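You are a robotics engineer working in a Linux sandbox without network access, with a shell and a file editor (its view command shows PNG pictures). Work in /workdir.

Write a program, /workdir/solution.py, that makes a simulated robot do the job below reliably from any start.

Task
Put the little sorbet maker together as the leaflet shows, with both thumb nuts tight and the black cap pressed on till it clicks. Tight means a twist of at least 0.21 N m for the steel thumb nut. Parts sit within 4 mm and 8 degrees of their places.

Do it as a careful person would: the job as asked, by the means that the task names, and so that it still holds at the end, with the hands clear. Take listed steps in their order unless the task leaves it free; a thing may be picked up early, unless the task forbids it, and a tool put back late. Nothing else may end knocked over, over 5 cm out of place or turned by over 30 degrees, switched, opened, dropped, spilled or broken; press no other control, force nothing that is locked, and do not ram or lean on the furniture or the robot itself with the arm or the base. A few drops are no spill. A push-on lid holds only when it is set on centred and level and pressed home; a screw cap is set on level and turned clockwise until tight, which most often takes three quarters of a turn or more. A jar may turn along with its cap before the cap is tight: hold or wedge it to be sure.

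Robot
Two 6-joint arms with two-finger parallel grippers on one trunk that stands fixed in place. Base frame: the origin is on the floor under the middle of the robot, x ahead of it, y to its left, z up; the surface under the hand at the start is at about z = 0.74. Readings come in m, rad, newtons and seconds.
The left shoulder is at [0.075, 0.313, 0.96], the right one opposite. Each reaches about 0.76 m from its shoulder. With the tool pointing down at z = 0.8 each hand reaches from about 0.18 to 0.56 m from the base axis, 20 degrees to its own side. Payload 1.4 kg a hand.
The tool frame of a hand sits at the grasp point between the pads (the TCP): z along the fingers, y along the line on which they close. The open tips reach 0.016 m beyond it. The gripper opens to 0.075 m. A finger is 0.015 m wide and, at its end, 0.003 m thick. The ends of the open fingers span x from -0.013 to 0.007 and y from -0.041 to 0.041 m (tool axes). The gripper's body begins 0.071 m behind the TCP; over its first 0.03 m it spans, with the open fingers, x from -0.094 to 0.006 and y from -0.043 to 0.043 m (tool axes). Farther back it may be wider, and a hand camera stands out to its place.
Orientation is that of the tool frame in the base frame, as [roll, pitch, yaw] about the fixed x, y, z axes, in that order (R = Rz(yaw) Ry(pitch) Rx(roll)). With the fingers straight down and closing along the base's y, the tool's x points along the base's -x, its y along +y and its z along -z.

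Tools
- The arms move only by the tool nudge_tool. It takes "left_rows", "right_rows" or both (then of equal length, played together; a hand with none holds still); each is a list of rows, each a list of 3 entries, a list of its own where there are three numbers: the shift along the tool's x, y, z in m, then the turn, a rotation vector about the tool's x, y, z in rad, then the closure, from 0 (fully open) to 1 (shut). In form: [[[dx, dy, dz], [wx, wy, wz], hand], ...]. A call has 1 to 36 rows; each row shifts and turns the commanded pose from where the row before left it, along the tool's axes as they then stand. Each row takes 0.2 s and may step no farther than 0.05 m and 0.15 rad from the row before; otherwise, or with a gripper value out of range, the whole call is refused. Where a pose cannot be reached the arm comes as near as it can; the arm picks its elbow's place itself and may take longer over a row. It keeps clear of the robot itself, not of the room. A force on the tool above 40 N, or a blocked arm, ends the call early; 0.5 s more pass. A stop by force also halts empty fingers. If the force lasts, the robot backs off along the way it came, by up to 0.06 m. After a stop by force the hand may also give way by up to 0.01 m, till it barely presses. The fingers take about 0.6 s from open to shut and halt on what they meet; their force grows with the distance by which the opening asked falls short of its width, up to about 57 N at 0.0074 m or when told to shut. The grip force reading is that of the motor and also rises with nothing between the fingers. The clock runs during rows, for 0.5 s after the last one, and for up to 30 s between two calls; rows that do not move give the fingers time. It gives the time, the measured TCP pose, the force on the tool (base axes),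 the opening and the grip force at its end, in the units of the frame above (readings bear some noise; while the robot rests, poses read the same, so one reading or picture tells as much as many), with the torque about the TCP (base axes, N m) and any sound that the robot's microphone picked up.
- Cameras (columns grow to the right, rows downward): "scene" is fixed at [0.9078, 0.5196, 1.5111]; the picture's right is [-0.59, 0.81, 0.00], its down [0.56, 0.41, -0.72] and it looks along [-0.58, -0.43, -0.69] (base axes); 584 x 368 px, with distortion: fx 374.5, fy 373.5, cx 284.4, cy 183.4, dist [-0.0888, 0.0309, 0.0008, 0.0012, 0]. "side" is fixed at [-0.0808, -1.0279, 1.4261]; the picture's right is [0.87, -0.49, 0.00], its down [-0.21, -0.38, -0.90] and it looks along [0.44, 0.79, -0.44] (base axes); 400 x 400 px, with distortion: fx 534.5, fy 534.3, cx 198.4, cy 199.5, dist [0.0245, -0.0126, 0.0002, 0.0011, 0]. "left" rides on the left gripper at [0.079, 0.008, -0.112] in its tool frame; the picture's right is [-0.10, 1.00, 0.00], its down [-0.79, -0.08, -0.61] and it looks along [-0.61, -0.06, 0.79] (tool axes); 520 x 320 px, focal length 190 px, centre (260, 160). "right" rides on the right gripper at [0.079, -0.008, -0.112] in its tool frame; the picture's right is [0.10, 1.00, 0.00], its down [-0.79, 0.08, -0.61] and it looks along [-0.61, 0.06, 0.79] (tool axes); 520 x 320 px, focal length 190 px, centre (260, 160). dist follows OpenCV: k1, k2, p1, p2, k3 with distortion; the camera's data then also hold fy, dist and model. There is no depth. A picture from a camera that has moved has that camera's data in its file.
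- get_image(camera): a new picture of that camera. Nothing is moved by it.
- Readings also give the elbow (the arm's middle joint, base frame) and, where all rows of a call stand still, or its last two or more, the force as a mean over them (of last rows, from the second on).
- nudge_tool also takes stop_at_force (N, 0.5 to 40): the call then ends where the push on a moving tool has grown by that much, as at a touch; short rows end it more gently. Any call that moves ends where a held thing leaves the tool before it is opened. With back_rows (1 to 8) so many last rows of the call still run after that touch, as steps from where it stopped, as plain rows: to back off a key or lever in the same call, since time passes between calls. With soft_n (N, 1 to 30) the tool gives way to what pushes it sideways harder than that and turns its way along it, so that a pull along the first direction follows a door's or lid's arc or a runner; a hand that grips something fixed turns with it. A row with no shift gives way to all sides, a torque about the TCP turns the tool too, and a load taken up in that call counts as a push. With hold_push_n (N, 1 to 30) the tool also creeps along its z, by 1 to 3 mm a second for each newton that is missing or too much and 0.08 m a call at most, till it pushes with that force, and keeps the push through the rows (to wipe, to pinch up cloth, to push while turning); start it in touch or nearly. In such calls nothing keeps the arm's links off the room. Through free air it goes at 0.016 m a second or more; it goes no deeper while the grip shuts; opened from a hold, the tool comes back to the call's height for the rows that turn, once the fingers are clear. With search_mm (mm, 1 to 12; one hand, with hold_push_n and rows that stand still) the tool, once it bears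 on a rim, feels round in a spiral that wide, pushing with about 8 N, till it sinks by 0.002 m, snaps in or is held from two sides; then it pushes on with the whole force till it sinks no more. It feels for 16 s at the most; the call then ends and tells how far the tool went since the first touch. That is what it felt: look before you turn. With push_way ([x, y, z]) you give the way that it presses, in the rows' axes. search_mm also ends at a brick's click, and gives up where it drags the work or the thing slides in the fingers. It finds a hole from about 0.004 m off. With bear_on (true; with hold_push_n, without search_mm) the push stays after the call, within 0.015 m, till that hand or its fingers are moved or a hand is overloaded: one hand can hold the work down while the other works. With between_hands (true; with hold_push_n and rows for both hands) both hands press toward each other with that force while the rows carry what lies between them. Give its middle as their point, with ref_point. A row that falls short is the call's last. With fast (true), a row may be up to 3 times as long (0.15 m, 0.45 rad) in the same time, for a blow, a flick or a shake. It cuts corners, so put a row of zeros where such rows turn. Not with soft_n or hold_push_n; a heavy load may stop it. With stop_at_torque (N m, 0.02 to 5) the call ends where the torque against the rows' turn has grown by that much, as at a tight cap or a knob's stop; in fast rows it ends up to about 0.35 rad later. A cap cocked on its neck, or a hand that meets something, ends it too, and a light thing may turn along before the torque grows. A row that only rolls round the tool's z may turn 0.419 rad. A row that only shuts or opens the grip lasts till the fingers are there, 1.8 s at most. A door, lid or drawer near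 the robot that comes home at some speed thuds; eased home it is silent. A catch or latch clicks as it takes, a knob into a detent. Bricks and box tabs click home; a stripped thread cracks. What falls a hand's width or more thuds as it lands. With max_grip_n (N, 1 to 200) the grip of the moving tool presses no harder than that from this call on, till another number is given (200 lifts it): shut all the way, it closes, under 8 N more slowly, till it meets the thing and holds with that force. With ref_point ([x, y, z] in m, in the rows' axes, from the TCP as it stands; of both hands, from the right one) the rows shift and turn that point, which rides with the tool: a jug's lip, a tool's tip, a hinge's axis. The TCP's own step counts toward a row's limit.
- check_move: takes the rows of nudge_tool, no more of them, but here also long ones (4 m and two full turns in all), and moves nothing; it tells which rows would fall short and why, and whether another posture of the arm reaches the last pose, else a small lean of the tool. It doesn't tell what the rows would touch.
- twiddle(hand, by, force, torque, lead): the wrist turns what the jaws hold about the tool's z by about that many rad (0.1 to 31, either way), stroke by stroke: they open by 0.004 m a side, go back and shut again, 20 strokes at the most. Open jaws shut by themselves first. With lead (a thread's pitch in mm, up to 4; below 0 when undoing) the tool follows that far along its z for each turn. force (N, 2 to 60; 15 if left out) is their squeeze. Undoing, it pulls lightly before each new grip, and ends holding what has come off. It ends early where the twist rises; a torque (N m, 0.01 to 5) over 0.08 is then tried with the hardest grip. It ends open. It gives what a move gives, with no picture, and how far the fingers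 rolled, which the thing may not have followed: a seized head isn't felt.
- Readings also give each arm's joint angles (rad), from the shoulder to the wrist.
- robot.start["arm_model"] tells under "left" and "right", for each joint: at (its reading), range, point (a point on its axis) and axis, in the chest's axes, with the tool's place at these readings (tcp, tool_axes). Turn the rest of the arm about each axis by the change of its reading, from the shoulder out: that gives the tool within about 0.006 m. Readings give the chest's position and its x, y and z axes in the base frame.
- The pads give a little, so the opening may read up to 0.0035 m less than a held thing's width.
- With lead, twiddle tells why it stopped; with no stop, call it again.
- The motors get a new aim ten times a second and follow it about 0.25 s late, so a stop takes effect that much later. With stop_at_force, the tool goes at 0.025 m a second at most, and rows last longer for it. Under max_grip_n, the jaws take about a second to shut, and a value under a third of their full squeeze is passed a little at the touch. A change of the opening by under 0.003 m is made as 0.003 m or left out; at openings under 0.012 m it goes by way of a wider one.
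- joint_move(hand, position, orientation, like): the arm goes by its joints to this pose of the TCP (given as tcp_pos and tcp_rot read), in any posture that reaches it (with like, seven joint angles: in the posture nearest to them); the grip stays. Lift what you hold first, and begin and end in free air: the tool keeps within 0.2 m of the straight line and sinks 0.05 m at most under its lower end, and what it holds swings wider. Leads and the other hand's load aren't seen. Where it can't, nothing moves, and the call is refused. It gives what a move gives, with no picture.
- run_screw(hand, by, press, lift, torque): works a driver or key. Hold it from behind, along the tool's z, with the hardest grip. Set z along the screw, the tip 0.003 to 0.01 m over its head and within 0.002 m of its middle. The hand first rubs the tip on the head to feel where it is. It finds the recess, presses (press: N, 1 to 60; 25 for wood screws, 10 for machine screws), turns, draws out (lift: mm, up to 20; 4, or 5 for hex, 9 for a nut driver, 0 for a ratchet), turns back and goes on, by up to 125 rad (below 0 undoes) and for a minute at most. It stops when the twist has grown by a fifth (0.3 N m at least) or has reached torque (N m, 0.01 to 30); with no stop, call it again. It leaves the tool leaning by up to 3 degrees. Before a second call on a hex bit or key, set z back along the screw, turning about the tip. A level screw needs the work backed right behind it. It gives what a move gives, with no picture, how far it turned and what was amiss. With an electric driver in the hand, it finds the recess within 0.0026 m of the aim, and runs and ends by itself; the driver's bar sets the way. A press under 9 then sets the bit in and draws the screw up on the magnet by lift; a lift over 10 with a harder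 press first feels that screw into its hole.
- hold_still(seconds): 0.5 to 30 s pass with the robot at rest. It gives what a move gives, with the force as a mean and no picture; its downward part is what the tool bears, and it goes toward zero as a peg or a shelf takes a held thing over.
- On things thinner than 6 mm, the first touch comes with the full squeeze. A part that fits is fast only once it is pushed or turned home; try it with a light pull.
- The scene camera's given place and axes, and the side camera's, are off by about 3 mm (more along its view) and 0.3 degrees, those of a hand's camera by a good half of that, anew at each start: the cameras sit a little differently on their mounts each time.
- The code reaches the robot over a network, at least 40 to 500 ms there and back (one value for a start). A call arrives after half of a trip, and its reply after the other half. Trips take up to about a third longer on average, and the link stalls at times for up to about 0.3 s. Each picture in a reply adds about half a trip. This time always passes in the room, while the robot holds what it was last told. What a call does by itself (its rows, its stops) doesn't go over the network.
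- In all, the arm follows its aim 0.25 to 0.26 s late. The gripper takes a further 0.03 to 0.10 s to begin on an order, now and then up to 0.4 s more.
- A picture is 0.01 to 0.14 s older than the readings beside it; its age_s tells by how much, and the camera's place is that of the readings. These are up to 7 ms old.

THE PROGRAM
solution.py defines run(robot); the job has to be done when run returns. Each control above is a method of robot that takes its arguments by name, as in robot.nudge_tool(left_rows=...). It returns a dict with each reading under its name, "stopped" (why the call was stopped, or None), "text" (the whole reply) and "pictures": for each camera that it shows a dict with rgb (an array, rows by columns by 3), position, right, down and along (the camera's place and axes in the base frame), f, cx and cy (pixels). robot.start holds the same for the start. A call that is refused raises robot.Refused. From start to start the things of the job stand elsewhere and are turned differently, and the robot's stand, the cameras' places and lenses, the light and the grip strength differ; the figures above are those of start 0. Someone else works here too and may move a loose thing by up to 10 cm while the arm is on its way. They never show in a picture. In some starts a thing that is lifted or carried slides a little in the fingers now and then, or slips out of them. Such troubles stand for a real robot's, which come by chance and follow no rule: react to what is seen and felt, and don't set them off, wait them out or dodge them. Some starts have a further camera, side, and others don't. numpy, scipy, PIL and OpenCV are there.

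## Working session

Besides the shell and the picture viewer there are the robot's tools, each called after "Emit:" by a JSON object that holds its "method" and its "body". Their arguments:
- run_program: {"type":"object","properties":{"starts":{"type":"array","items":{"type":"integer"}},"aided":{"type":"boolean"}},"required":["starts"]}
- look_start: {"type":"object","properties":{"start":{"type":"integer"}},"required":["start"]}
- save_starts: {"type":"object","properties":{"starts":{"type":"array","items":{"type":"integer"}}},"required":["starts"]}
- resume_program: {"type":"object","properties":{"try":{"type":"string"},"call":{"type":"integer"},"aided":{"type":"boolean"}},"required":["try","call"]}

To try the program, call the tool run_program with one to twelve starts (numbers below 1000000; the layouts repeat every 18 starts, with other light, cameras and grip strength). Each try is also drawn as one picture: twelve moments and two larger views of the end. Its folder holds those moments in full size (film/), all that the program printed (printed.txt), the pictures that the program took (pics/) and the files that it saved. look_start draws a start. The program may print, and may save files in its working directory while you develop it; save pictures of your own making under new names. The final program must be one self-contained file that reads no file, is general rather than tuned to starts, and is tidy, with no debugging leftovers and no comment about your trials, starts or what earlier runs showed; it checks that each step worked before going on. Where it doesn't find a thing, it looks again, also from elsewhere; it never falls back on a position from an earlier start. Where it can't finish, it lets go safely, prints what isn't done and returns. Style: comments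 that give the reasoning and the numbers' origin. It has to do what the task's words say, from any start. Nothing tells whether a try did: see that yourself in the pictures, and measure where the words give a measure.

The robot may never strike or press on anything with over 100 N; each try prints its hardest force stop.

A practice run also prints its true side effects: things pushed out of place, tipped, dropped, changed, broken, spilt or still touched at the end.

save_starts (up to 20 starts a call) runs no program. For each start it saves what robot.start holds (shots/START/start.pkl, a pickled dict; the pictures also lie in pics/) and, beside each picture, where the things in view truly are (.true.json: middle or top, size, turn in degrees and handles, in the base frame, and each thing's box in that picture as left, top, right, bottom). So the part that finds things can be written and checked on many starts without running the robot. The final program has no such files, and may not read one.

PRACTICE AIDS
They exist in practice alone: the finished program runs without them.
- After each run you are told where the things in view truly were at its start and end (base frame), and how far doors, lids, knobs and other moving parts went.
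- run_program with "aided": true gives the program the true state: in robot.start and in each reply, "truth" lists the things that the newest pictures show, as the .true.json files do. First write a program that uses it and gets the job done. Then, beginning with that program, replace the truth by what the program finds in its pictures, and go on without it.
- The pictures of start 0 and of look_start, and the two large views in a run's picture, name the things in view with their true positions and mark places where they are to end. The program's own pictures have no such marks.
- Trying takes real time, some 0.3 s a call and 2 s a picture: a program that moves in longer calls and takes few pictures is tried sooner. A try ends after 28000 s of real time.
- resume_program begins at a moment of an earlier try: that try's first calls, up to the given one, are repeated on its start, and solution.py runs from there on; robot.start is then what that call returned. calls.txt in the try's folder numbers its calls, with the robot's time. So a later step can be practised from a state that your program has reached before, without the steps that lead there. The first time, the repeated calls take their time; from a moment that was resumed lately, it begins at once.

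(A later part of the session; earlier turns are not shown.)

Emit:
{"method": "run_program", "body": {"starts": [173,174,175,176,177,178,179,180]}}

```text
start 173: the program ran to its end; ended at 1266 s after 525 calls; force stops 0; side effects: none; picture: runs/045_start173/film.png
truly, at the start (base frame, m): little sorbet pail middle [0.468, 0.008, 0.838], turned 154.0 degrees; little cream can middle [0.523, -0.202, 0.807], turned -71.0 degrees; little dasher middle [0.521, -0.333, 0.838], turned -56.0 degrees; can lid middle [0.373, -0.27, 0.753], turned 55.0 degrees; iron bridge middle [0.555, 0.272, 0.766], turned -85.0 degrees; little crank middle [0.397, 0.307, 0.774], turned 120.0 degrees; steel thumb nut middle [0.346, 0.445, 0.749], turned -51.0 degrees; steel thumb nut middle [0.446, 0.205, 0.757], turned 173.0 degrees; shaft cap middle [0.348, 0.215, 0.75], turned 157.0 degrees; brass column middle [0.418, 0.495, 0.79], turned -90.0 degrees; roof knob middle [0.418, 0.54, 0.763], turned -90.0 degrees; feeder flower middle [0.418, 0.58, 0.763], turned -90.0 degrees; feeder flower middle [0.418, 0.625, 0.763], turned -90.0 degrees; feeder flower middle [0.418, 0.67, 0.763], turned -90.0 degrees; feeder flower middle [0.418, 0.715, 0.763], turned -90.0 degrees; feeder roof middle [0.538, 0.533, 0.757], turned -90.0 degrees
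truly, at the end (base frame, m): little sorbet pail middle [0.468, 0.008, 0.838], turned 154.0 degrees; little cream can middle [0.469, 0.008, 0.821], turned -37.0 degrees; little dasher middle [0.467, 0.007, 0.856], turned -27.0 degrees; can lid middle [0.468, 0.008, 0.895], turned 63.0 degrees; iron bridge middle [0.468, 0.008, 0.917], turned -25.0 degrees; little crank middle [0.484, 0.038, 0.954], turned 63.0 degrees; steel thumb nut middle [0.556, -0.034, 0.932], turned 167.0 degrees; steel thumb nut middle [0.38, 0.051, 0.932], turned -53.0 degrees; shaft cap middle [0.468, 0.007, 0.953], turned -102.0 degrees; brass column middle [0.418, 0.495, 0.79], turned -90.0 degrees; feeder flower middle [0.418, 0.58, 0.763], turned -90.0 degrees; roof knob middle [0.418, 0.54, 0.763], turned -90.0 degrees; feeder flower middle [0.418, 0.625, 0.763], turned -90.0 degrees; feeder flower middle [0.418, 0.67, 0.763], turned -90.0 degrees; feeder flower middle [0.418, 0.715, 0.763], turned -90.0 degrees; feeder roof middle [0.538, 0.533, 0.757], turned -90.0 degrees

start 174: the program ran to its end; ended at 1274 s after 513 calls; force stops 0; side effects: none; picture: runs/045_start174/film.png
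truly, at the start (base frame, m): little sorbet pail middle [0.479, 0.016, 0.838], turned -10.0 degrees; little cream can middle [0.542, -0.178, 0.807], turned -107.0 degrees; little dasher middle [0.538, -0.321, 0.838], turned 91.0 degrees; can lid middle [0.405, -0.172, 0.753], turned -108.0 degrees; iron bridge middle [0.565, 0.277, 0.766], turned -90.0 degrees; little crank middle [0.505, 0.251, 0.781], turned -118.0 degrees; steel thumb nut middle [0.5, 0.395, 0.757], turned -15.0 degrees; steel thumb nut middle [0.432, 0.241, 0.757], turned 55.0 degrees; shaft cap middle [0.354, 0.288, 0.75], turned 70.0 degrees; brass column middle [0.418, 0.495, 0.79], turned -90.0 degrees; roof knob middle [0.418, 0.54, 0.763], turned -90.0 degrees; feeder flower middle [0.418, 0.58, 0.763], turned -90.0 degrees; sorbet maker leaflet middle [0.729, 0.217, 0.873], turned -90.0 degrees
truly, at the end (base frame, m): little sorbet pail middle [0.479, 0.015, 0.838], turned -10.0 degrees; little cream can middle [0.478, 0.015, 0.821], turned -99.0 degrees; little dasher middle [0.478, 0.016, 0.856], turned 169.0 degrees; can lid middle [0.478, 0.015, 0.895], turned -116.0 degrees; iron bridge middle [0.478, 0.016, 0.917], turned 170.0 degrees; little crank middle [0.473, -0.018, 0.954], turned -101.0 degrees; steel thumb nut middle [0.576, -0.001, 0.932], turned -116.0 degrees; steel thumb nut middle [0.383, 0.032, 0.932], turned -6.0 degrees; shaft cap middle [0.479, 0.015, 0.953], turned 104.0 degrees; brass column middle [0.418, 0.495, 0.79], turned -90.0 degrees; feeder flower middle [0.418, 0.58, 0.763], turned -90.0 degrees; roof knob middle [0.418, 0.54, 0.763], turned -90.0 degrees; feeder flower middle [0.418, 0.625, 0.763], turned -90.0 degrees; feeder flower middle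 [0.418, 0.67, 0.763], turned -90.0 degrees; feeder flower middle [0.418, 0.715, 0.763], turned -90.0 degrees; feeder roof middle [0.538, 0.533, 0.757], turned -90.0 degrees

start 175: the program ran to its end; ended at 1396 s after 504 calls; force stops 0; side effects: none; picture: runs/045_start175/film.png
truly, at the start (base frame, m): little sorbet pail middle [0.511, -0.005, 0.838], turned -87.0 degrees; little cream can middle [0.545, -0.215, 0.807], turned -103.0 degrees; little dasher middle [0.415, -0.313, 0.838], turned 106.0 degrees; can lid middle [0.357, -0.107, 0.753], turned -170.0 degrees; iron bridge middle [0.565, 0.277, 0.766], turned -90.0 degrees; little crank middle [0.485, 0.286, 0.777], turned -64.0 degrees; steel thumb nut middle [0.381, 0.193, 0.753], turned -77.0 degrees; steel thumb nut middle [0.372, 0.039, 0.749], turned 113.0 degrees; shaft cap middle [0.496, 0.191, 0.758], turned 148.0 degrees; brass column middle [0.418, 0.495, 0.79], turned -90.0 degrees; roof knob middle [0.418, 0.54, 0.763], turned -90.0 degrees; feeder flower middle [0.418, 0.58, 0.763], turned -90.0 degrees; feeder flower middle [0.418, 0.625, 0.763], turned -90.0 degrees; feeder flower middle [0.418, 0.67, 0.763], turned -90.0 degrees; feeder flower middle [0.418, 0.715, 0.763], turned -90.0 degrees; feeder roof middle [0.538, 0.533, 0.757], turned -90.0 degrees
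truly, at the end (base frame, m): little sorbet pail middle [0.511, -0.006, 0.838], turned -87.0 degrees; little cream can middle [0.511, -0.005, 0.821], turned -74.0 degrees; little dasher middle [0.511, -0.005, 0.856], turned 93.0 degrees; can lid middle [0.511, -0.005, 0.895], turned -150.0 degrees; iron bridge middle [0.511, -0.005, 0.917], turned -87.0 degrees; little crank middle [0.546, -0.003, 0.954], turned 3.0 degrees; steel thumb nut middle [0.516, -0.104, 0.932], turned 77.0 degrees; steel thumb nut middle [0.506, 0.092, 0.932], turned 67.0 degrees; shaft cap middle [0.511, -0.005, 0.953], turned 150.0 degrees; brass column middle [0.418, 0.495, 0.79], turned -90.0 degrees; feeder flower middle [0.418, 0.58, 0.763], turned -90.0 degrees; roof knob middle [0.418, 0.54, 0.763], turned -90.0 degrees; feeder flower middle [0.418, 0.625, 0.763], turned -90.0 degrees; feeder flower middle [0.418, 0.67, 0.763], turned -90.0 degrees; feeder flower middle [0.418, 0.715, 0.763], turned -90.0 degrees; feeder roof middle [0.538, 0.533, 0.757], turned -90.0 degrees

start 176: the program ran to its end; ended at 1383 s after 533 calls; force stops 1, the hardest at 46 N; side effects: none; picture: runs/045_start176/film.png
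truly, at the start (base frame, m): little sorbet pail middle [0.421, 0.014, 0.838], turned -91.0 degrees; little cream can middle [0.406, -0.219, 0.807], turned -101.0 degrees; little dasher middle [0.308, -0.325, 0.838], turned 173.0 degrees; can lid middle [0.244, -0.103, 0.753], turned 38.0 degrees; iron bridge middle [0.419, 0.268, 0.762], turned -79.0 degrees; little crank middle [0.287, 0.406, 0.769], turned -116.0 degrees; steel thumb nut middle [0.37, 0.423, 0.749], turned -148.0 degrees; steel thumb nut middle [0.261, 0.048, 0.749], turned -13.0 degrees; shaft cap middle [0.269, 0.239, 0.75], turned -131.0 degrees; brass column middle [0.318, 0.495, 0.79], turned -90.0 degrees; sorbet maker leaflet middle [0.629, 0.217, 0.873], turned -90.0 degrees; roof knob middle [0.318, 0.54, 0.763], turned -90.0 degrees; feeder roof middle [0.438, 0.533, 0.757], turned -90.0 degrees; feeder flower middle [0.318, 0.58, 0.763], turned -90.0 degrees; feeder flower middle [0.318, 0.625, 0.763], turned -90.0 degrees
truly, at the end (base frame, m): little sorbet pail middle [0.421, 0.015, 0.838], turned -91.0 degrees; little cream can middle [0.422, 0.014, 0.821], turned -57.0 degrees; little dasher middle [0.423, 0.014, 0.856], turned -90.0 degrees; can lid middle [0.422, 0.013, 0.895], turned 83.0 degrees; iron bridge middle [0.422, 0.014, 0.917], turned 89.0 degrees; little crank middle [0.388, 0.013, 0.954], turned -180.0 degrees; steel thumb nut middle [0.422, 0.113, 0.932], turned 152.0 degrees; steel thumb nut middle [0.419, -0.083, 0.932], turned -107.0 degrees; shaft cap middle [0.422, 0.014, 0.953], turned -87.0 degrees; brass column middle [0.318, 0.495, 0.79], turned -90.0 degrees; feeder flower middle [0.318, 0.58, 0.763], turned -90.0 degrees; roof knob middle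 [0.318, 0.54, 0.763], turned -90.0 degrees; feeder flower middle [0.318, 0.625, 0.763], turned -90.0 degrees; feeder flower middle [0.318, 0.67, 0.763], turned -90.0 degrees; feeder flower middle [0.318, 0.715, 0.763], turned -90.0 degrees; feeder roof middle [0.438, 0.533, 0.757], turned -90.0 degrees

start 177: the program ran to its end; ended at 1388 s after 554 calls; force stops 0; side effects: none; picture: runs/045_start177/film.png
truly, at the start (base frame, m): little sorbet pail middle [0.478, 0.012, 0.838], turned -102.0 degrees; little cream can middle [0.579, -0.185, 0.807], turned -85.0 degrees; little dasher middle [0.569, -0.322, 0.838], turned -31.0 degrees; can lid middle [0.436, -0.215, 0.753], turned 25.0 degrees; iron bridge middle [0.561, 0.273, 0.762], turned -82.0 degrees; little crank middle [0.385, 0.252, 0.769], turned -92.0 degrees; steel thumb nut middle [0.384, 0.172, 0.749], turned 11.0 degrees; steel thumb nut middle [0.627, -0.054, 0.749], turned 151.0 degrees; shaft cap middle [0.434, 0.248, 0.75], turned -77.0 degrees; brass column middle [0.468, 0.495, 0.79], turned -90.0 degrees; roof knob middle [0.468, 0.54, 0.763], turned -90.0 degrees
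truly, at the end (base frame, m): little sorbet pail middle [0.478, 0.012, 0.838], turned -102.0 degrees; little cream can middle [0.48, 0.012, 0.821], turned -32.0 degrees; little dasher middle [0.478, 0.013, 0.856], turned -102.0 degrees; can lid middle [0.479, 0.013, 0.895], turned -94.0 degrees; iron bridge middle [0.479, 0.012, 0.917], turned -102.0 degrees; little crank middle [0.512, 0.006, 0.955], turned -12.0 degrees; steel thumb nut middle [0.499, 0.107, 0.932], turned -27.0 degrees; steel thumb nut middle [0.457, -0.084, 0.932], turned 120.0 degrees; shaft cap middle [0.478, 0.013, 0.952], turned -58.0 degrees; brass column middle [0.468, 0.495, 0.79], turned -90.0 degrees; feeder flower middle [0.468, 0.58, 0.763], turned -90.0 degrees; roof knob middle [0.468, 0.54, 0.763], turned -90.0 degrees; feeder flower middle [0.468, 0.625, 0.763], turned -90.0 degrees; feeder flower middle [0.468, 0.67, 0.763], turned -90.0 degrees; feeder flower middle [0.468, 0.715, 0.763], turned -90.0 degrees

start 178: the program ran to its end; ended at 1366 s after 465 calls; force stops 0; side effects: none; picture: runs/045_start178/film.png
truly, at the start (base frame, m): little sorbet pail middle [0.418, -0.176, 0.838], turned -83.0 degrees; little cream can middle [0.407, -0.385, 0.807], turned 172.0 degrees; little dasher middle [0.273, -0.444, 0.838], turned 137.0 degrees; can lid middle [0.254, -0.159, 0.753], turned -170.0 degrees; iron bridge middle [0.474, 0.122, 0.766], turned -92.0 degrees; little crank middle [0.271, -0.026, 0.769], turned -48.0 degrees; steel thumb nut middle [0.354, 0.054, 0.757], turned -145.0 degrees; steel thumb nut middle [0.259, 0.134, 0.749], turned 142.0 degrees; shaft cap middle [0.294, 0.215, 0.754], turned -35.0 degrees; brass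 column middle [0.318, 0.345, 0.79], turned -90.0 degrees; jalousie leaflet middle [0.631, -0.357, 0.873], turned 90.0 degrees; sorbet maker leaflet middle [0.629, 0.067, 0.873], turned -90.0 degrees; roof knob middle [0.318, 0.39, 0.763], turned -90.0 degrees; feeder flower middle [0.318, 0.43, 0.763], turned -90.0 degrees; feeder roof middle [0.438, 0.383, 0.757], turned -90.0 degrees
truly, at the end (base frame, m): little sorbet pail middle [0.418, -0.175, 0.838], turned -84.0 degrees; little cream can middle [0.419, -0.175, 0.821], turned -159.0 degrees; little dasher middle [0.419, -0.174, 0.856], turned -86.0 degrees; can lid middle [0.419, -0.175, 0.895], turned 17.0 degrees; iron bridge middle [0.419, -0.175, 0.917], turned -84.0 degrees; little crank middle [0.383, -0.178, 0.954], turned -176.0 degrees; steel thumb nut middle [0.407, -0.078, 0.932], turned -171.0 degrees; steel thumb nut middle [0.429, -0.273, 0.932], turned -100.0 degrees; shaft cap middle [0.417, -0.176, 0.953], turned 180.0 degrees; feeder flower middle [0.318, 0.52, 0.763], turned -90.0 degrees; feeder flower middle [0.318, 0.565, 0.763], turned -90.0 degrees; feeder flower middle [0.318, 0.475, 0.763], turned -90.0 degrees; feeder flower middle [0.318, 0.43, 0.763], turned -90.0 degrees; roof knob middle [0.318, 0.39, 0.763], turned -90.0 degrees; brass column middle [0.318, 0.345, 0.79], turned -90.0 degrees; feeder roof middle [0.438, 0.383, 0.757], turned -90.0 degrees

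start 179: the program ran to its end; ended at 1429 s after 530 calls; force stops 0; side effects: none; picture: runs/045_start179/film.png
truly, at the start (base frame, m): little sorbet pail middle [0.452, 0.017, 0.838], turned -94.0 degrees; little cream can middle [0.498, -0.209, 0.807], turned -9.0 degrees; little dasher middle [0.475, -0.329, 0.838], turned -157.0 degrees; can lid middle [0.346, -0.185, 0.753], turned 121.0 degrees; iron bridge middle [0.445, 0.29, 0.76], turned -124.0 degrees; little crank middle [0.306, -0.03, 0.769], turned -73.0 degrees; steel thumb nut middle [0.294, 0.316, 0.749], turned -6.0 degrees; steel thumb nut middle [0.287, 0.255, 0.749], turned -169.0 degrees; shaft cap middle [0.302, 0.121, 0.75], turned -174.0 degrees; brass column middle [0.368, 0.495, 0.79], turned -90.0 degrees; sorbet maker leaflet middle [0.679, 0.217, 0.873], turned -90.0 degrees
truly, at the end (base frame, m): little sorbet pail middle [0.452, 0.017, 0.838], turned -95.0 degrees; little cream can middle [0.451, 0.018, 0.821], turned 7.0 degrees; little dasher middle [0.451, 0.016, 0.856], turned -95.0 degrees; can lid middle [0.452, 0.017, 0.895], turned -17.0 degrees; iron bridge middle [0.452, 0.016, 0.917], turned -95.0 degrees; little crank middle [0.485, 0.013, 0.954], turned -5.0 degrees; steel thumb nut middle [0.444, -0.081, 0.932], turned -1.0 degrees; steel thumb nut middle [0.46, 0.114, 0.932], turned -170.0 degrees; shaft cap middle [0.451, 0.016, 0.952], turned -151.0 degrees; brass column middle [0.368, 0.495, 0.79], turned -90.0 degrees; feeder flower middle [0.368, 0.58, 0.763], turned -90.0 degrees; roof knob middle [0.368, 0.54, 0.763], turned -90.0 degrees; feeder flower middle [0.368, 0.625, 0.763], turned -90.0 degrees; feeder flower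 middle [0.368, 0.67, 0.763], turned -90.0 degrees; feeder flower middle [0.368, 0.715, 0.763], turned -90.0 degrees; feeder roof middle [0.488, 0.533, 0.757], turned -90.0 degrees

start 180: the program ran to its end; ended at 1500 s after 504 calls; force stops 0; side effects: none; picture: runs/045_start180/film.png
truly, at the start (base frame, m): little sorbet pail middle [0.402, -0.028, 0.838], turned 167.0 degrees; little cream can middle [0.459, -0.221, 0.807], turned -76.0 degrees; little dasher middle [0.48, -0.342, 0.838], turned 96.0 degrees; can lid middle [0.323, -0.235, 0.753], turned 81.0 degrees; iron bridge middle [0.518, 0.274, 0.766], turned -90.0 degrees; little crank middle [0.394, 0.426, 0.769], turned -178.0 degrees; steel thumb nut middle [0.444, 0.323, 0.757], turned 94.0 degrees; steel thumb nut middle [0.345, 0.334, 0.752], turned -86.0 degrees; shaft cap middle [0.309, 0.197, 0.75], turned 62.0 degrees; brass column middle [0.368, 0.495, 0.79], turned -90.0 degrees; roof knob middle [0.368, 0.54, 0.763], turned -90.0 degrees; feeder flower middle [0.368, 0.58, 0.763], turned -90.0 degrees; feeder flower middle [0.368, 0.625, 0.763], turned -90.0 degrees; feeder flower middle [0.368, 0.67, 0.763], turned -90.0 degrees; feeder flower middle [0.368, 0.715, 0.763], turned -90.0 degrees; feeder roof middle [0.488, 0.533, 0.757], turned -90.0 degrees
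truly, at the end (base frame, m): little sorbet pail middle [0.402, -0.027, 0.838], turned 167.0 degrees; little cream can middle [0.402, -0.026, 0.821], turned -28.0 degrees; little dasher middle [0.402, -0.028, 0.856], turned 168.0 degrees; can lid middle [0.402, -0.028, 0.895], turned -139.0 degrees; iron bridge middle [0.402, -0.028, 0.917], turned -13.0 degrees; little crank middle [0.409, 0.006, 0.954], turned 78.0 degrees; steel thumb nut middle [0.306, -0.005, 0.932], turned 141.0 degrees; steel thumb nut middle [0.497, -0.05, 0.932], turned -29.0 degrees; shaft cap middle [0.402, -0.028, 0.953], turned 65.0 degrees; brass column middle [0.368, 0.495, 0.79], turned -90.0 degrees; feeder flower middle [0.368, 0.58, 0.763], turned -90.0 degrees; roof knob middle [0.368, 0.54, 0.763], turned -90.0 degrees; feeder flower middle [0.368, 0.625, 0.763], turned -90.0 degrees; feeder flower middle [0.368, 0.67, 0.763], turned -90.0 degrees; feeder flower middle [0.368, 0.715, 0.763], turned -90.0 degrees; feeder roof middle [0.488, 0.533, 0.757], turned -90.0 degrees
```

```bash
cd /workdir; for s in 173 174 175 176 177 178 179 180; do d=runs/045_start$s; echo "== $s printed: $(cat $d/printed.txt | wc -c)"; cat $d/printed.txt | head -3; ls $d | tr '\n' ' '; echo; grep -ci "click" $d/calls.txt; done; head -5 runs/045_start176/calls.txt | cut -c1-250; tail -30 runs/045_start176/calls.txt | cut -c1-250
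```

```text
== 173 printed: 0
calls.txt film film.png pics printed.txt solution.py 
0
== 174 printed: 0
calls.txt film film.png pics printed.txt solution.py 
0
== 175 printed: 0
calls.txt film film.png pics printed.txt solution.py 
0
== 176 printed: 0
calls.txt film film.png pics printed.txt solution.py 
0
== 177 printed: 0
calls.txt film film.png pics printed.txt solution.py 
0
== 178 printed: 0
calls.txt film film.png pics printed.txt solution.py 
0
== 179 printed: 0
calls.txt film film.png pics printed.txt solution.py 
0
== 180 printed: 0
calls.txt film film.png pics printed.txt solution.py 
0
1 3.1 s nudge_tool
2 4.2 s joint_move
3 8.4 s nudge_tool
4 9.4 s joint_move
5 12.4 s nudge_tool
504 1331.1 s nudge_tool
505 1332.7 s nudge_tool
506 1334.3 s nudge_tool
507 1335.5 s nudge_tool
508 1336.5 s joint_move
509 1338.3 s nudge_tool
510 1339.7 s nudge_tool
511 1340.7 s nudge_tool
512 1341.7 s nudge_tool
513 1345.7 s nudge_tool
514 1346.0 s get_image
515 1348.5 s nudge_tool
516 1349.5 s joint_move
517 1349.8 s get_image
518 1352.4 s nudge_tool
519 1354.0 s nudge_tool
520 1355.6 s nudge_tool
521 1357.2 s nudge_tool
522 1358.8 s nudge_tool
523 1360.4 s nudge_tool
524 1362.0 s nudge_tool
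525 1363.7 s nudge_tool
526 1365.3 s nudge_tool
527 1367.0 s nudge_tool
528 1368.9 s nudge_tool
529 1370.7 s nudge_tool
530 1375.7 s nudge_tool
531 1376.0 s get_image
532 1381.4 s nudge_tool
533 1382.5 s joint_move
```

View /workdir/runs/045_start176/film.png

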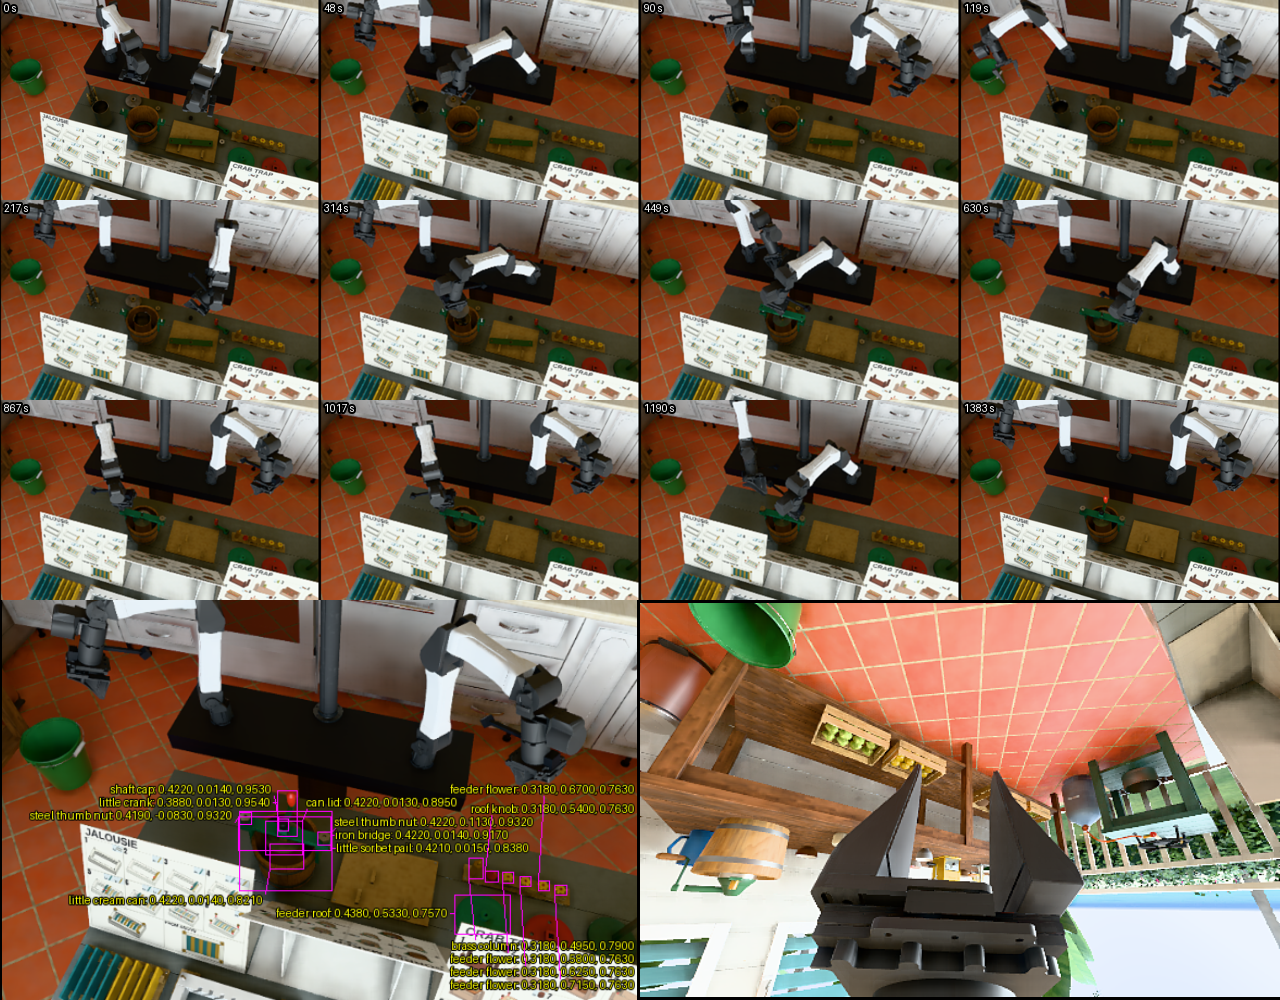

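```bash
cd /workdir; grep -n "def press\|def shove\|def tighten\|def screw\|click" solution.py | head -40; sed -n '2640,2731p' solution.py
```

```text
7:  4. checks in new pictures that it sits right, the nuts by their twist, and the cap by its click.
363:    def shove(self, push):
2007:# Each shove on a cap that has not clicked is harder (N), till what arrives is the 45 N that a push fit takes at most.
2485:    def screw(self, step):
2506:        return any(word in sound for arm in self.arms for sound in arm.sounds for word in ("snap", "click"))
2508:    def press(self, cap):
2536:            raise Trouble("the cap has not clicked")
            body = self.seated.pop(step)
            self.assembled.remove(body)
            body.base = None
        bodies = [body for body in self.things if body.shape is step.shape and body not in self.assembled]
        for body in self.things:
            if body.lost and (body.shape in TALL or body in bodies and step not in self.seated):
                self.locate(body)
        return bodies

    def advance(self, step, keep_hold):
        """Make one move toward the end of a step; tells if that is reached."""
        bodies = self.find_lost(step)
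        for arm in self.arms:
            if arm.held:
                onward = self.move_held(arm, self.part(PAIL).pose @ step.seats, step.top - step.height)
                aside = Move() if keep_hold and onward.arm else self.move_aside(arm)
                if not (aside.arm or onward.arm):
                    raise DeadEnd(f"there is no room to set the {step.shape.name} down")
                self.set_down(aside) if aside.arm else self.place(onward, step)
                return False
        if step in self.seated or any(self.adopt(body, step) for body in bodies):
            if step.shape is NUT:
                self.screw(step)
            if step.shape is CAP and not self.snapped():
                self.press(self.seated[step])
            return step.shape is not CAP or self.square_up()
        # The part goes straight to its seat if it can, else by way of the table; a tight squeeze comes last.
        for leeway, detours in [*itertools.product((0, TIGHT), range(3)), (LAST_RESORT, 1)]:
            move = min((self.first_move(body, step, detours, leeway) for body in bodies), key=lambda move: move.cost)
            if move.arm:
                break
        else:
            # That may come of a wrong find, so the first time the part is looked for anew.
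            for body in bodies:
                body.lost = True
            failure = DeadEnd if step in self.doubted else Trouble
            self.doubted.add(step)
            raise failure(f"no way was found to take the {step.shape.name}")
        self.take(move, step)
        self.set_down(move) if detours else self.place(move, step)
        return False

    def back_off(self):
        """After a trouble: open empty fingers, and raise the hands straight up out of the work."""
        for arm in self.arms:
            if arm.held and arm.opening < EMPTY:
                arm.held.pose = arm.pose @ arm.grip
                arm.held.lost, arm.held, arm.load = True, None, NO_LOAD
            arm.freeze()
            if not arm.held and arm.closure > 0.9:
                arm.play_rows(arm.rows([arm.goal]) + arm.finger_rows(arm.opening + SLACK))
            room = self.room(arm)
            lowest = apply(arm.pose, room.hand[:, :3])[:, 2].min()
            path = arm.solve(line(arm.target, shift(0, 0, max(self.ceiling() + 0.01 - lowest, 0)) @ arm.target), arm.play)
            arm.follow(list(itertools.takewhile(lambda q: joint_room(q) > 0.02 and room.gap(q)[0] > -0.01, path)))

    def do(self, step):
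        """Work at a step till it is done; after a trouble, go on from how things then are."""
        keep_hold, reason = False, f"the {step.shape.name} cannot be held right"
        for arm in self.arms:
            arm.sounds.clear()
        for _ in range(14):
            try:
                if self.advance(step, keep_hold):
                    return
            except Trouble as trouble:
                # If only the pail has moved, the hold on the part is as good as before.
                reason, keep_hold = trouble, self.part(PAIL).lost
                self.back_off()
        raise DeadEnd(reason)

    def finish(self):
        """Leave the work with the hands empty and clear of it."""
        for arm in sorted(self.arms, key=lambda arm: arm.held is None):
            with contextlib.suppress(Trouble, self.robot.Refused):
                if arm.held and (move := self.move_aside(arm)).arm:
                    self.set_down(move)
            with contextlib.suppress(Trouble, self.robot.Refused):
                self.park(arm)


def run(robot):
    job, undone = Job(robot), list(STEPS)
    try:
        job.survey()
        while undone:
            job.do(undone[0])
            undone.pop(0)
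    except Exception as reason:     # whatever ends the work, the hands are to be left empty and clear
        print(f"Stopped: {reason}. Not done: {'; '.join(step.text for step in undone)}.")
    if job.things:
        job.finish()
```

Emit:
{"method": "run_program", "body": {"starts": [181,182,183,184,185,186,187,188]}}

```text
start 181: the program ran to its end; ended at 2143 s after 668 calls; force stops 0; side effects: none; picture: runs/046_start181/film.png
truly, at the start (base frame, m): little sorbet pail middle [0.484, -0.027, 0.838], turned -6.0 degrees; little cream can middle [0.568, -0.229, 0.807], turned -98.0 degrees; little dasher middle [0.448, -0.298, 0.838], turned -99.0 degrees; can lid middle [0.436, -0.186, 0.753], turned -89.0 degrees; iron bridge middle [0.565, 0.277, 0.766], turned -90.0 degrees; little crank middle [0.374, 0.142, 0.769], turned -40.0 degrees; steel thumb nut middle [0.353, 0.234, 0.749], turned 141.0 degrees; steel thumb nut middle [0.473, 0.28, 0.757], turned -106.0 degrees; shaft cap middle [0.476, 0.205, 0.758], turned -140.0 degrees; brass column middle [0.418, 0.495, 0.79], turned -90.0 degrees
truly, at the end (base frame, m): little sorbet pail middle [0.484, -0.027, 0.838], turned -6.0 degrees; little cream can middle [0.484, -0.026, 0.821], turned -32.0 degrees; little dasher middle [0.484, -0.025, 0.856], turned 1.0 degrees; can lid middle [0.484, -0.026, 0.895], turned -94.0 degrees; iron bridge middle [0.485, -0.026, 0.917], turned -7.0 degrees; little crank middle [0.484, -0.06, 0.954], turned -89.0 degrees; steel thumb nut middle [0.581, -0.038, 0.932], turned 128.0 degrees; steel thumb nut middle [0.386, -0.016, 0.932], turned 157.0 degrees; shaft cap middle [0.657, -0.095, 0.754], turned -160.0 degrees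; brass column middle [0.418, 0.495, 0.79], turned -90.0 degrees; feeder flower middle [0.418, 0.58, 0.763], turned -90.0 degrees; roof knob middle [0.418, 0.54, 0.763], turned -90.0 degrees; feeder flower middle [0.418, 0.625, 0.763], turned -90.0 degrees; feeder flower middle [0.418, 0.67, 0.763], turned -90.0 degrees; feeder flower middle [0.418, 0.715, 0.763], turned -90.0 degrees; feeder roof middle [0.538, 0.533, 0.757], turned -90.0 degrees
Stopped: the cap is nowhere to be seen. Not done: the cap pressed on.

start 182: the program ran to its end; ended at 1438 s after 562 calls; force stops 0; side effects: none; picture: runs/046_start182/film.png
truly, at the start (base frame, m): little sorbet pail middle [0.486, 0.09, 0.838], turned 164.0 degrees; little cream can middle [0.502, -0.145, 0.807], turned 38.0 degrees; little dasher middle [0.466, -0.273, 0.838], turned -10.0 degrees; can lid middle [0.36, -0.144, 0.753], turned -115.0 degrees; iron bridge middle [0.569, 0.331, 0.766], turned -94.0 degrees; little crank middle [0.349, 0.365, 0.769], turned -44.0 degrees; steel thumb nut middle [0.456, 0.276, 0.757], turned 142.0 degrees; steel thumb nut middle [0.51, 0.265, 0.757], turned -159.0 degrees; shaft cap middle [0.517, 0.366, 0.758], turned -71.0 degrees; brass column middle [0.418, 0.545, 0.79], turned -90.0 degrees; roof knob middle [0.418, 0.59, 0.763], turned -90.0 degrees; feeder flower middle [0.418, 0.63, 0.763], turned -90.0 degrees; feeder flower middle [0.418, 0.675, 0.763], turned -90.0 degrees; feeder flower middle [0.418, 0.72, 0.763], turned -90.0 degrees; feeder flower middle [0.418, 0.765, 0.763], turned -90.0 degrees; feeder roof middle [0.538, 0.583, 0.757], turned -90.0 degrees
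truly, at the end (base frame, m): little sorbet pail middle [0.487, 0.089, 0.838], turned 164.0 degrees; little cream can middle [0.486, 0.089, 0.821], turned 42.0 degrees; little dasher middle [0.488, 0.09, 0.856], turned -17.0 degrees; can lid middle [0.488, 0.089, 0.895], turned 138.0 degrees; iron bridge middle [0.488, 0.09, 0.917], turned 164.0 degrees; little crank middle [0.479, 0.057, 0.954], turned -107.0 degrees; steel thumb nut middle [0.393, 0.117, 0.932], turned -25.0 degrees; steel thumb nut middle [0.582, 0.062, 0.932], turned -102.0 degrees; shaft cap middle [0.488, 0.09, 0.953], turned 109.0 degrees; brass column middle [0.418, 0.545, 0.79], turned -90.0 degrees; roof knob middle [0.418, 0.59, 0.763], turned -90.0 degrees; feeder flower middle [0.418, 0.63, 0.763], turned -90.0 degrees; feeder flower middle [0.418, 0.675, 0.763], turned -90.0 degrees; feeder flower middle [0.418, 0.72, 0.763], turned -90.0 degrees; feeder flower middle [0.418, 0.765, 0.763], turned -90.0 degrees; feeder roof middle [0.538, 0.583, 0.757], turned -90.0 degrees

start 183: the program ran to its end; ended at 1306 s after 500 calls; force stops 0; side effects: none; picture: runs/046_start183/film.png
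truly, at the start (base frame, m): little sorbet pail middle [0.415, -0.084, 0.838], turned -92.0 degrees; little cream can middle [0.296, -0.386, 0.807], turned -157.0 degrees; little dasher middle [0.415, -0.418, 0.838], turned -10.0 degrees; can lid middle [0.258, -0.204, 0.753], turned -15.0 degrees; iron bridge middle [0.46, 0.173, 0.766], turned -86.0 degrees; little crank middle [0.241, 0.053, 0.752], turned 131.0 degrees; steel thumb nut middle [0.332, 0.349, 0.749], turned 42.0 degrees; steel thumb nut middle [0.369, 0.189, 0.757], turned -90.0 degrees; shaft cap middle [0.275, 0.002, 0.75], turned -12.0 degrees; brass column middle [0.318, 0.395, 0.79], turned -90.0 degrees; sorbet maker leaflet middle [0.629, 0.117, 0.873], turned -90.0 degrees; roof knob middle [0.318, 0.44, 0.763], turned -90.0 degrees; feeder flower middle [0.318, 0.48, 0.763], turned -90.0 degrees; feeder roof middle [0.438, 0.433, 0.757], turned -90.0 degrees; feeder flower middle [0.318, 0.525, 0.763], turned -90.0 degrees
truly, at the end (base frame, m): little sorbet pail middle [0.416, -0.084, 0.838], turned -93.0 degrees; little cream can middle [0.417, -0.085, 0.821], turned -53.0 degrees; little dasher middle [0.417, -0.085, 0.856], turned 86.0 degrees; can lid middle [0.417, -0.084, 0.895], turned -168.0 degrees; iron bridge middle [0.416, -0.084, 0.917], turned -93.0 degrees; little crank middle [0.382, -0.083, 0.954], turned 176.0 degrees; steel thumb nut middle [0.411, -0.182, 0.932], turned -120.0 degrees; steel thumb nut middle [0.42, 0.013, 0.932], turned -119.0 degrees; shaft cap middle [0.417, -0.085, 0.953], turned -45.0 degrees; feeder flower middle [0.318, 0.525, 0.763], turned -90.0 degrees; feeder flower middle [0.318, 0.57, 0.763], turned -90.0 degrees; feeder flower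 middle [0.318, 0.48, 0.763], turned -90.0 degrees; feeder flower middle [0.318, 0.615, 0.763], turned -90.0 degrees; brass column middle [0.318, 0.395, 0.79], turned -90.0 degrees; roof knob middle [0.318, 0.44, 0.763], turned -90.0 degrees; feeder roof middle [0.438, 0.433, 0.757], turned -90.0 degrees

start 184: the program ran to its end; ended at 1373 s after 492 calls; force stops 0; side effects: none; picture: runs/046_start184/film.png
truly, at the start (base frame, m): little sorbet pail middle [0.398, 0.059, 0.838], turned 106.0 degrees; little cream can middle [0.498, -0.168, 0.807], turned 70.0 degrees; little dasher middle [0.526, -0.321, 0.838], turned 83.0 degrees; can lid middle [0.371, -0.191, 0.753], turned 97.0 degrees; iron bridge middle [0.548, 0.273, 0.766], turned -89.0 degrees; little crank middle [0.469, 0.314, 0.777], turned 63.0 degrees; steel thumb nut middle [0.587, -0.007, 0.749], turned 71.0 degrees; steel thumb nut middle [0.599, 0.069, 0.749], turned -145.0 degrees; shaft cap middle [0.368, 0.218, 0.75], turned 6.0 degrees; brass column middle [0.418, 0.495, 0.79], turned -90.0 degrees
truly, at the end (base frame, m): little sorbet pail middle [0.398, 0.06, 0.838], turned 107.0 degrees; little cream can middle [0.398, 0.06, 0.821], turned 106.0 degrees; little dasher middle [0.398, 0.06, 0.856], turned 106.0 degrees; can lid middle [0.399, 0.06, 0.895], turned -7.0 degrees; iron bridge middle [0.399, 0.06, 0.917], turned -73.0 degrees; little crank middle [0.432, 0.069, 0.954], turned 16.0 degrees; steel thumb nut middle [0.426, -0.034, 0.932], turned 50.0 degrees; steel thumb nut middle [0.37, 0.154, 0.932], turned -102.0 degrees; shaft cap middle [0.398, 0.06, 0.953], turned 142.0 degrees; brass column middle [0.418, 0.495, 0.79],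 turned -90.0 degrees; feeder flower middle [0.418, 0.58, 0.763], turned -90.0 degrees; roof knob middle [0.418, 0.54, 0.763], turned -90.0 degrees; feeder flower middle [0.418, 0.625, 0.763], turned -90.0 degrees; feeder flower middle [0.418, 0.67, 0.763], turned -90.0 degrees; feeder roof middle [0.538, 0.533, 0.757], turned -90.0 degrees

start 185: the program ran to its end; ended at 1550 s after 585 calls; force stops 1, the hardest at 40 N; side effects: none; picture: runs/046_start185/film.png
truly, at the start (base frame, m): little sorbet pail middle [0.398, -0.053, 0.838], turned -87.0 degrees; little cream can middle [0.426, -0.233, 0.807], turned -91.0 degrees; little dasher middle [0.405, -0.379, 0.838], turned 13.0 degrees; can lid middle [0.281, -0.301, 0.753], turned -33.0 degrees; iron bridge middle [0.476, 0.227, 0.766], turned -90.0 degrees; little crank middle [0.281, 0.355, 0.769], turned 47.0 degrees; steel thumb nut middle [0.362, 0.172, 0.757], turned 132.0 degrees; steel thumb nut middle [0.262, 0.049, 0.749], turned -44.0 degrees; shaft cap middle [0.355, 0.29, 0.758], turned -61.0 degrees; brass column middle [0.318, 0.445, 0.79], turned -90.0 degrees; sorbet maker leaflet middle [0.629, 0.167, 0.873], turned -90.0 degrees; roof knob middle [0.318, 0.49, 0.763], turned -90.0 degrees; feeder roof middle [0.438, 0.483, 0.757], turned -90.0 degrees
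truly, at the end (base frame, m): little sorbet pail middle [0.398, -0.054, 0.838], turned -87.0 degrees; little cream can middle [0.397, -0.054, 0.821], turned -111.0 degrees; little dasher middle [0.398, -0.053, 0.856], turned 93.0 degrees; can lid middle [0.399, -0.054, 0.895], turned -177.0 degrees; iron bridge middle [0.399, -0.055, 0.917], turned -87.0 degrees; little crank middle [0.363, -0.055, 0.954], turned -177.0 degrees; steel thumb nut middle [0.403, -0.151, 0.932], turned 126.0 degrees; steel thumb nut middle [0.394, 0.044, 0.932], turned 127.0 degrees; shaft cap middle [0.398, -0.054, 0.953], turned -84.0 degrees; feeder flower middle [0.318, 0.53, 0.763], turned -90.0 degrees; feeder flower middle [0.318, 0.575, 0.763], turned -90.0 degrees; brass column middle [0.318, 0.445, 0.79], turned -90.0 degrees; feeder flower middle [0.318, 0.62, 0.763], turned -90.0 degrees; roof knob middle [0.318, 0.49, 0.763], turned -90.0 degrees; feeder flower middle [0.318, 0.665, 0.763], turned -90.0 degrees; feeder roof middle [0.438, 0.483, 0.757], turned -90.0 degrees

start 186: the program ran to its end; ended at 1340 s after 530 calls; force stops 0; side effects: none; picture: runs/046_start186/film.png
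truly, at the start (base frame, m): little sorbet pail middle [0.447, -0.12, 0.838], turned -16.0 degrees; little cream can middle [0.545, -0.328, 0.807], turned -53.0 degrees; little dasher middle [0.43, -0.463, 0.838], turned 150.0 degrees; can lid middle [0.387, -0.302, 0.753], turned -83.0 degrees; iron bridge middle [0.565, 0.131, 0.766], turned -90.0 degrees; little crank middle [0.468, 0.295, 0.752], turned -29.0 degrees; steel thumb nut middle [0.373, 0.029, 0.749], turned 114.0 degrees; steel thumb nut middle [0.348, 0.277, 0.749], turned -62.0 degrees; shaft cap middle [0.368, 0.084, 0.75], turned -62.0 degrees; brass column middle [0.418, 0.345, 0.79], turned -90.0 degrees; roof knob middle [0.418, 0.39, 0.763], turned -90.0 degrees
truly, at the end (base frame, m): little sorbet pail middle [0.446, -0.118, 0.838], turned -16.0 degrees; little cream can middle [0.446, -0.117, 0.821], turned -19.0 degrees; little dasher middle [0.448, -0.117, 0.856], turned 163.0 degrees; can lid middle [0.447, -0.117, 0.895], turned 80.0 degrees; iron bridge middle [0.447, -0.118, 0.917], turned -16.0 degrees; little crank middle [0.438, -0.15, 0.954], turned -107.0 degrees; steel thumb nut middle [0.352, -0.091, 0.932], turned 135.0 degrees; steel thumb nut middle [0.54, -0.146, 0.932], turned -115.0 degrees; shaft cap middle [0.448, -0.117, 0.953], turned -81.0 degrees; feeder flower middle [0.418, 0.52, 0.763], turned -90.0 degrees; feeder flower middle [0.418, 0.565, 0.763], turned -90.0 degrees; feeder flower middle [0.418, 0.475, 0.763], turned -90.0 degrees; feeder flower middle [0.418, 0.43, 0.763], turned -90.0 degrees; roof knob middle [0.418, 0.39, 0.763], turned -90.0 degrees; brass column middle [0.418, 0.345, 0.79], turned -90.0 degrees

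start 187: the program ran to its end; ended at 1361 s after 459 calls; force stops 0; side effects: none; picture: runs/046_start187/film.png
truly, at the start (base frame, m): little sorbet pail middle [0.461, 0.059, 0.838], turned -93.0 degrees; little cream can middle [0.501, -0.175, 0.807], turned -82.0 degrees; little dasher middle [0.348, -0.221, 0.838], turned 116.0 degrees; can lid middle [0.283, 0.035, 0.753], turned -25.0 degrees; iron bridge middle [0.515, 0.327, 0.766], turned -90.0 degrees; little crank middle [0.295, 0.231, 0.769], turned -92.0 degrees; steel thumb nut middle [0.466, 0.337, 0.757], turned 135.0 degrees; steel thumb nut middle [0.314, 0.408, 0.749], turned -43.0 degrees; shaft cap middle [0.299, 0.136, 0.75], turned 161.0 degrees; brass column middle [0.368, 0.545, 0.79], turned -90.0 degrees; roof knob middle [0.368, 0.59, 0.763], turned -90.0 degrees; sorbet maker leaflet middle [0.679, 0.267, 0.873], turned -90.0 degrees; feeder flower middle [0.368, 0.63, 0.763], turned -90.0 degrees
truly, at the end (base frame, m): little sorbet pail middle [0.461, 0.059, 0.838], turned -93.0 degrees; little cream can middle [0.462, 0.059, 0.821], turned -30.0 degrees; little dasher middle [0.46, 0.06, 0.856], turned 87.0 degrees; can lid middle [0.461, 0.059, 0.895], turned -87.0 degrees; iron bridge middle [0.462, 0.059, 0.917], turned -93.0 degrees; little crank middle [0.495, 0.058, 0.954], turned -3.0 degrees; steel thumb nut middle [0.466, 0.157, 0.932], turned 80.0 degrees; steel thumb nut middle [0.456, -0.039, 0.932], turned 162.0 degrees; shaft cap middle [0.461, 0.06, 0.953], turned 113.0 degrees; brass column middle [0.368, 0.545, 0.79], turned -90.0 degrees; roof knob middle [0.368, 0.59, 0.763], turned -90.0 degrees; feeder flower middle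 [0.368, 0.63, 0.763], turned -90.0 degrees; feeder flower middle [0.368, 0.675, 0.763], turned -90.0 degrees; feeder flower middle [0.368, 0.72, 0.763], turned -90.0 degrees; feeder flower middle [0.368, 0.765, 0.763], turned -90.0 degrees; feeder roof middle [0.488, 0.583, 0.757], turned -90.0 degrees

start 188: the program ran to its end; ended at 1385 s after 476 calls; force stops 0; side effects: none; picture: runs/046_start188/film.png
truly, at the start (base frame, m): little sorbet pail middle [0.353, 0.059, 0.838], turned -34.0 degrees; little cream can middle [0.483, -0.187, 0.807], turned -112.0 degrees; little dasher middle [0.446, -0.314, 0.838], turned 95.0 degrees; can lid middle [0.341, -0.195, 0.753], turned -2.0 degrees; iron bridge middle [0.492, 0.329, 0.765], turned -102.0 degrees; little crank middle [0.36, 0.444, 0.774], turned 179.0 degrees; steel thumb nut middle [0.293, 0.285, 0.749], turned -138.0 degrees; steel thumb nut middle [0.371, 0.497, 0.749], turned -137.0 degrees; shaft cap middle [0.393, 0.253, 0.758], turned 100.0 degrees; brass column middle [0.368, 0.545, 0.79], turned -90.0 degrees; roof knob middle [0.368, 0.59, 0.763], turned -90.0 degrees; sorbet maker leaflet middle [0.679, 0.267, 0.873], turned -90.0 degrees; feeder flower middle [0.368, 0.63, 0.763], turned -90.0 degrees
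truly, at the end (base frame, m): little sorbet pail middle [0.353, 0.059, 0.838], turned -35.0 degrees; little cream can middle [0.352, 0.059, 0.821], turned -28.0 degrees; little dasher middle [0.353, 0.06, 0.856], turned 146.0 degrees; can lid middle [0.353, 0.059, 0.895], turned 4.0 degrees; iron bridge middle [0.353, 0.059, 0.917], turned -35.0 degrees; little crank middle [0.334, 0.031, 0.955], turned -124.0 degrees; steel thumb nut middle [0.273, 0.115, 0.932], turned -121.0 degrees; steel thumb nut middle [0.434, 0.003, 0.932], turned 131.0 degrees; shaft cap middle [0.353, 0.06, 0.952], turned -88.0 degrees; brass column middle [0.368, 0.545, 0.79], turned -90.0 degrees; roof knob middle [0.368, 0.59, 0.763], turned -90.0 degrees; feeder flower middle [0.368, 0.63, 0.763], turned -90.0 degrees; feeder flower middle [0.368, 0.675, 0.763], turned -90.0 degrees; feeder flower middle [0.368, 0.72, 0.763], turned -90.0 degrees; feeder flower middle [0.368, 0.765, 0.763], turned -90.0 degrees; feeder roof middle [0.488, 0.583, 0.757], turned -90.0 degrees
```

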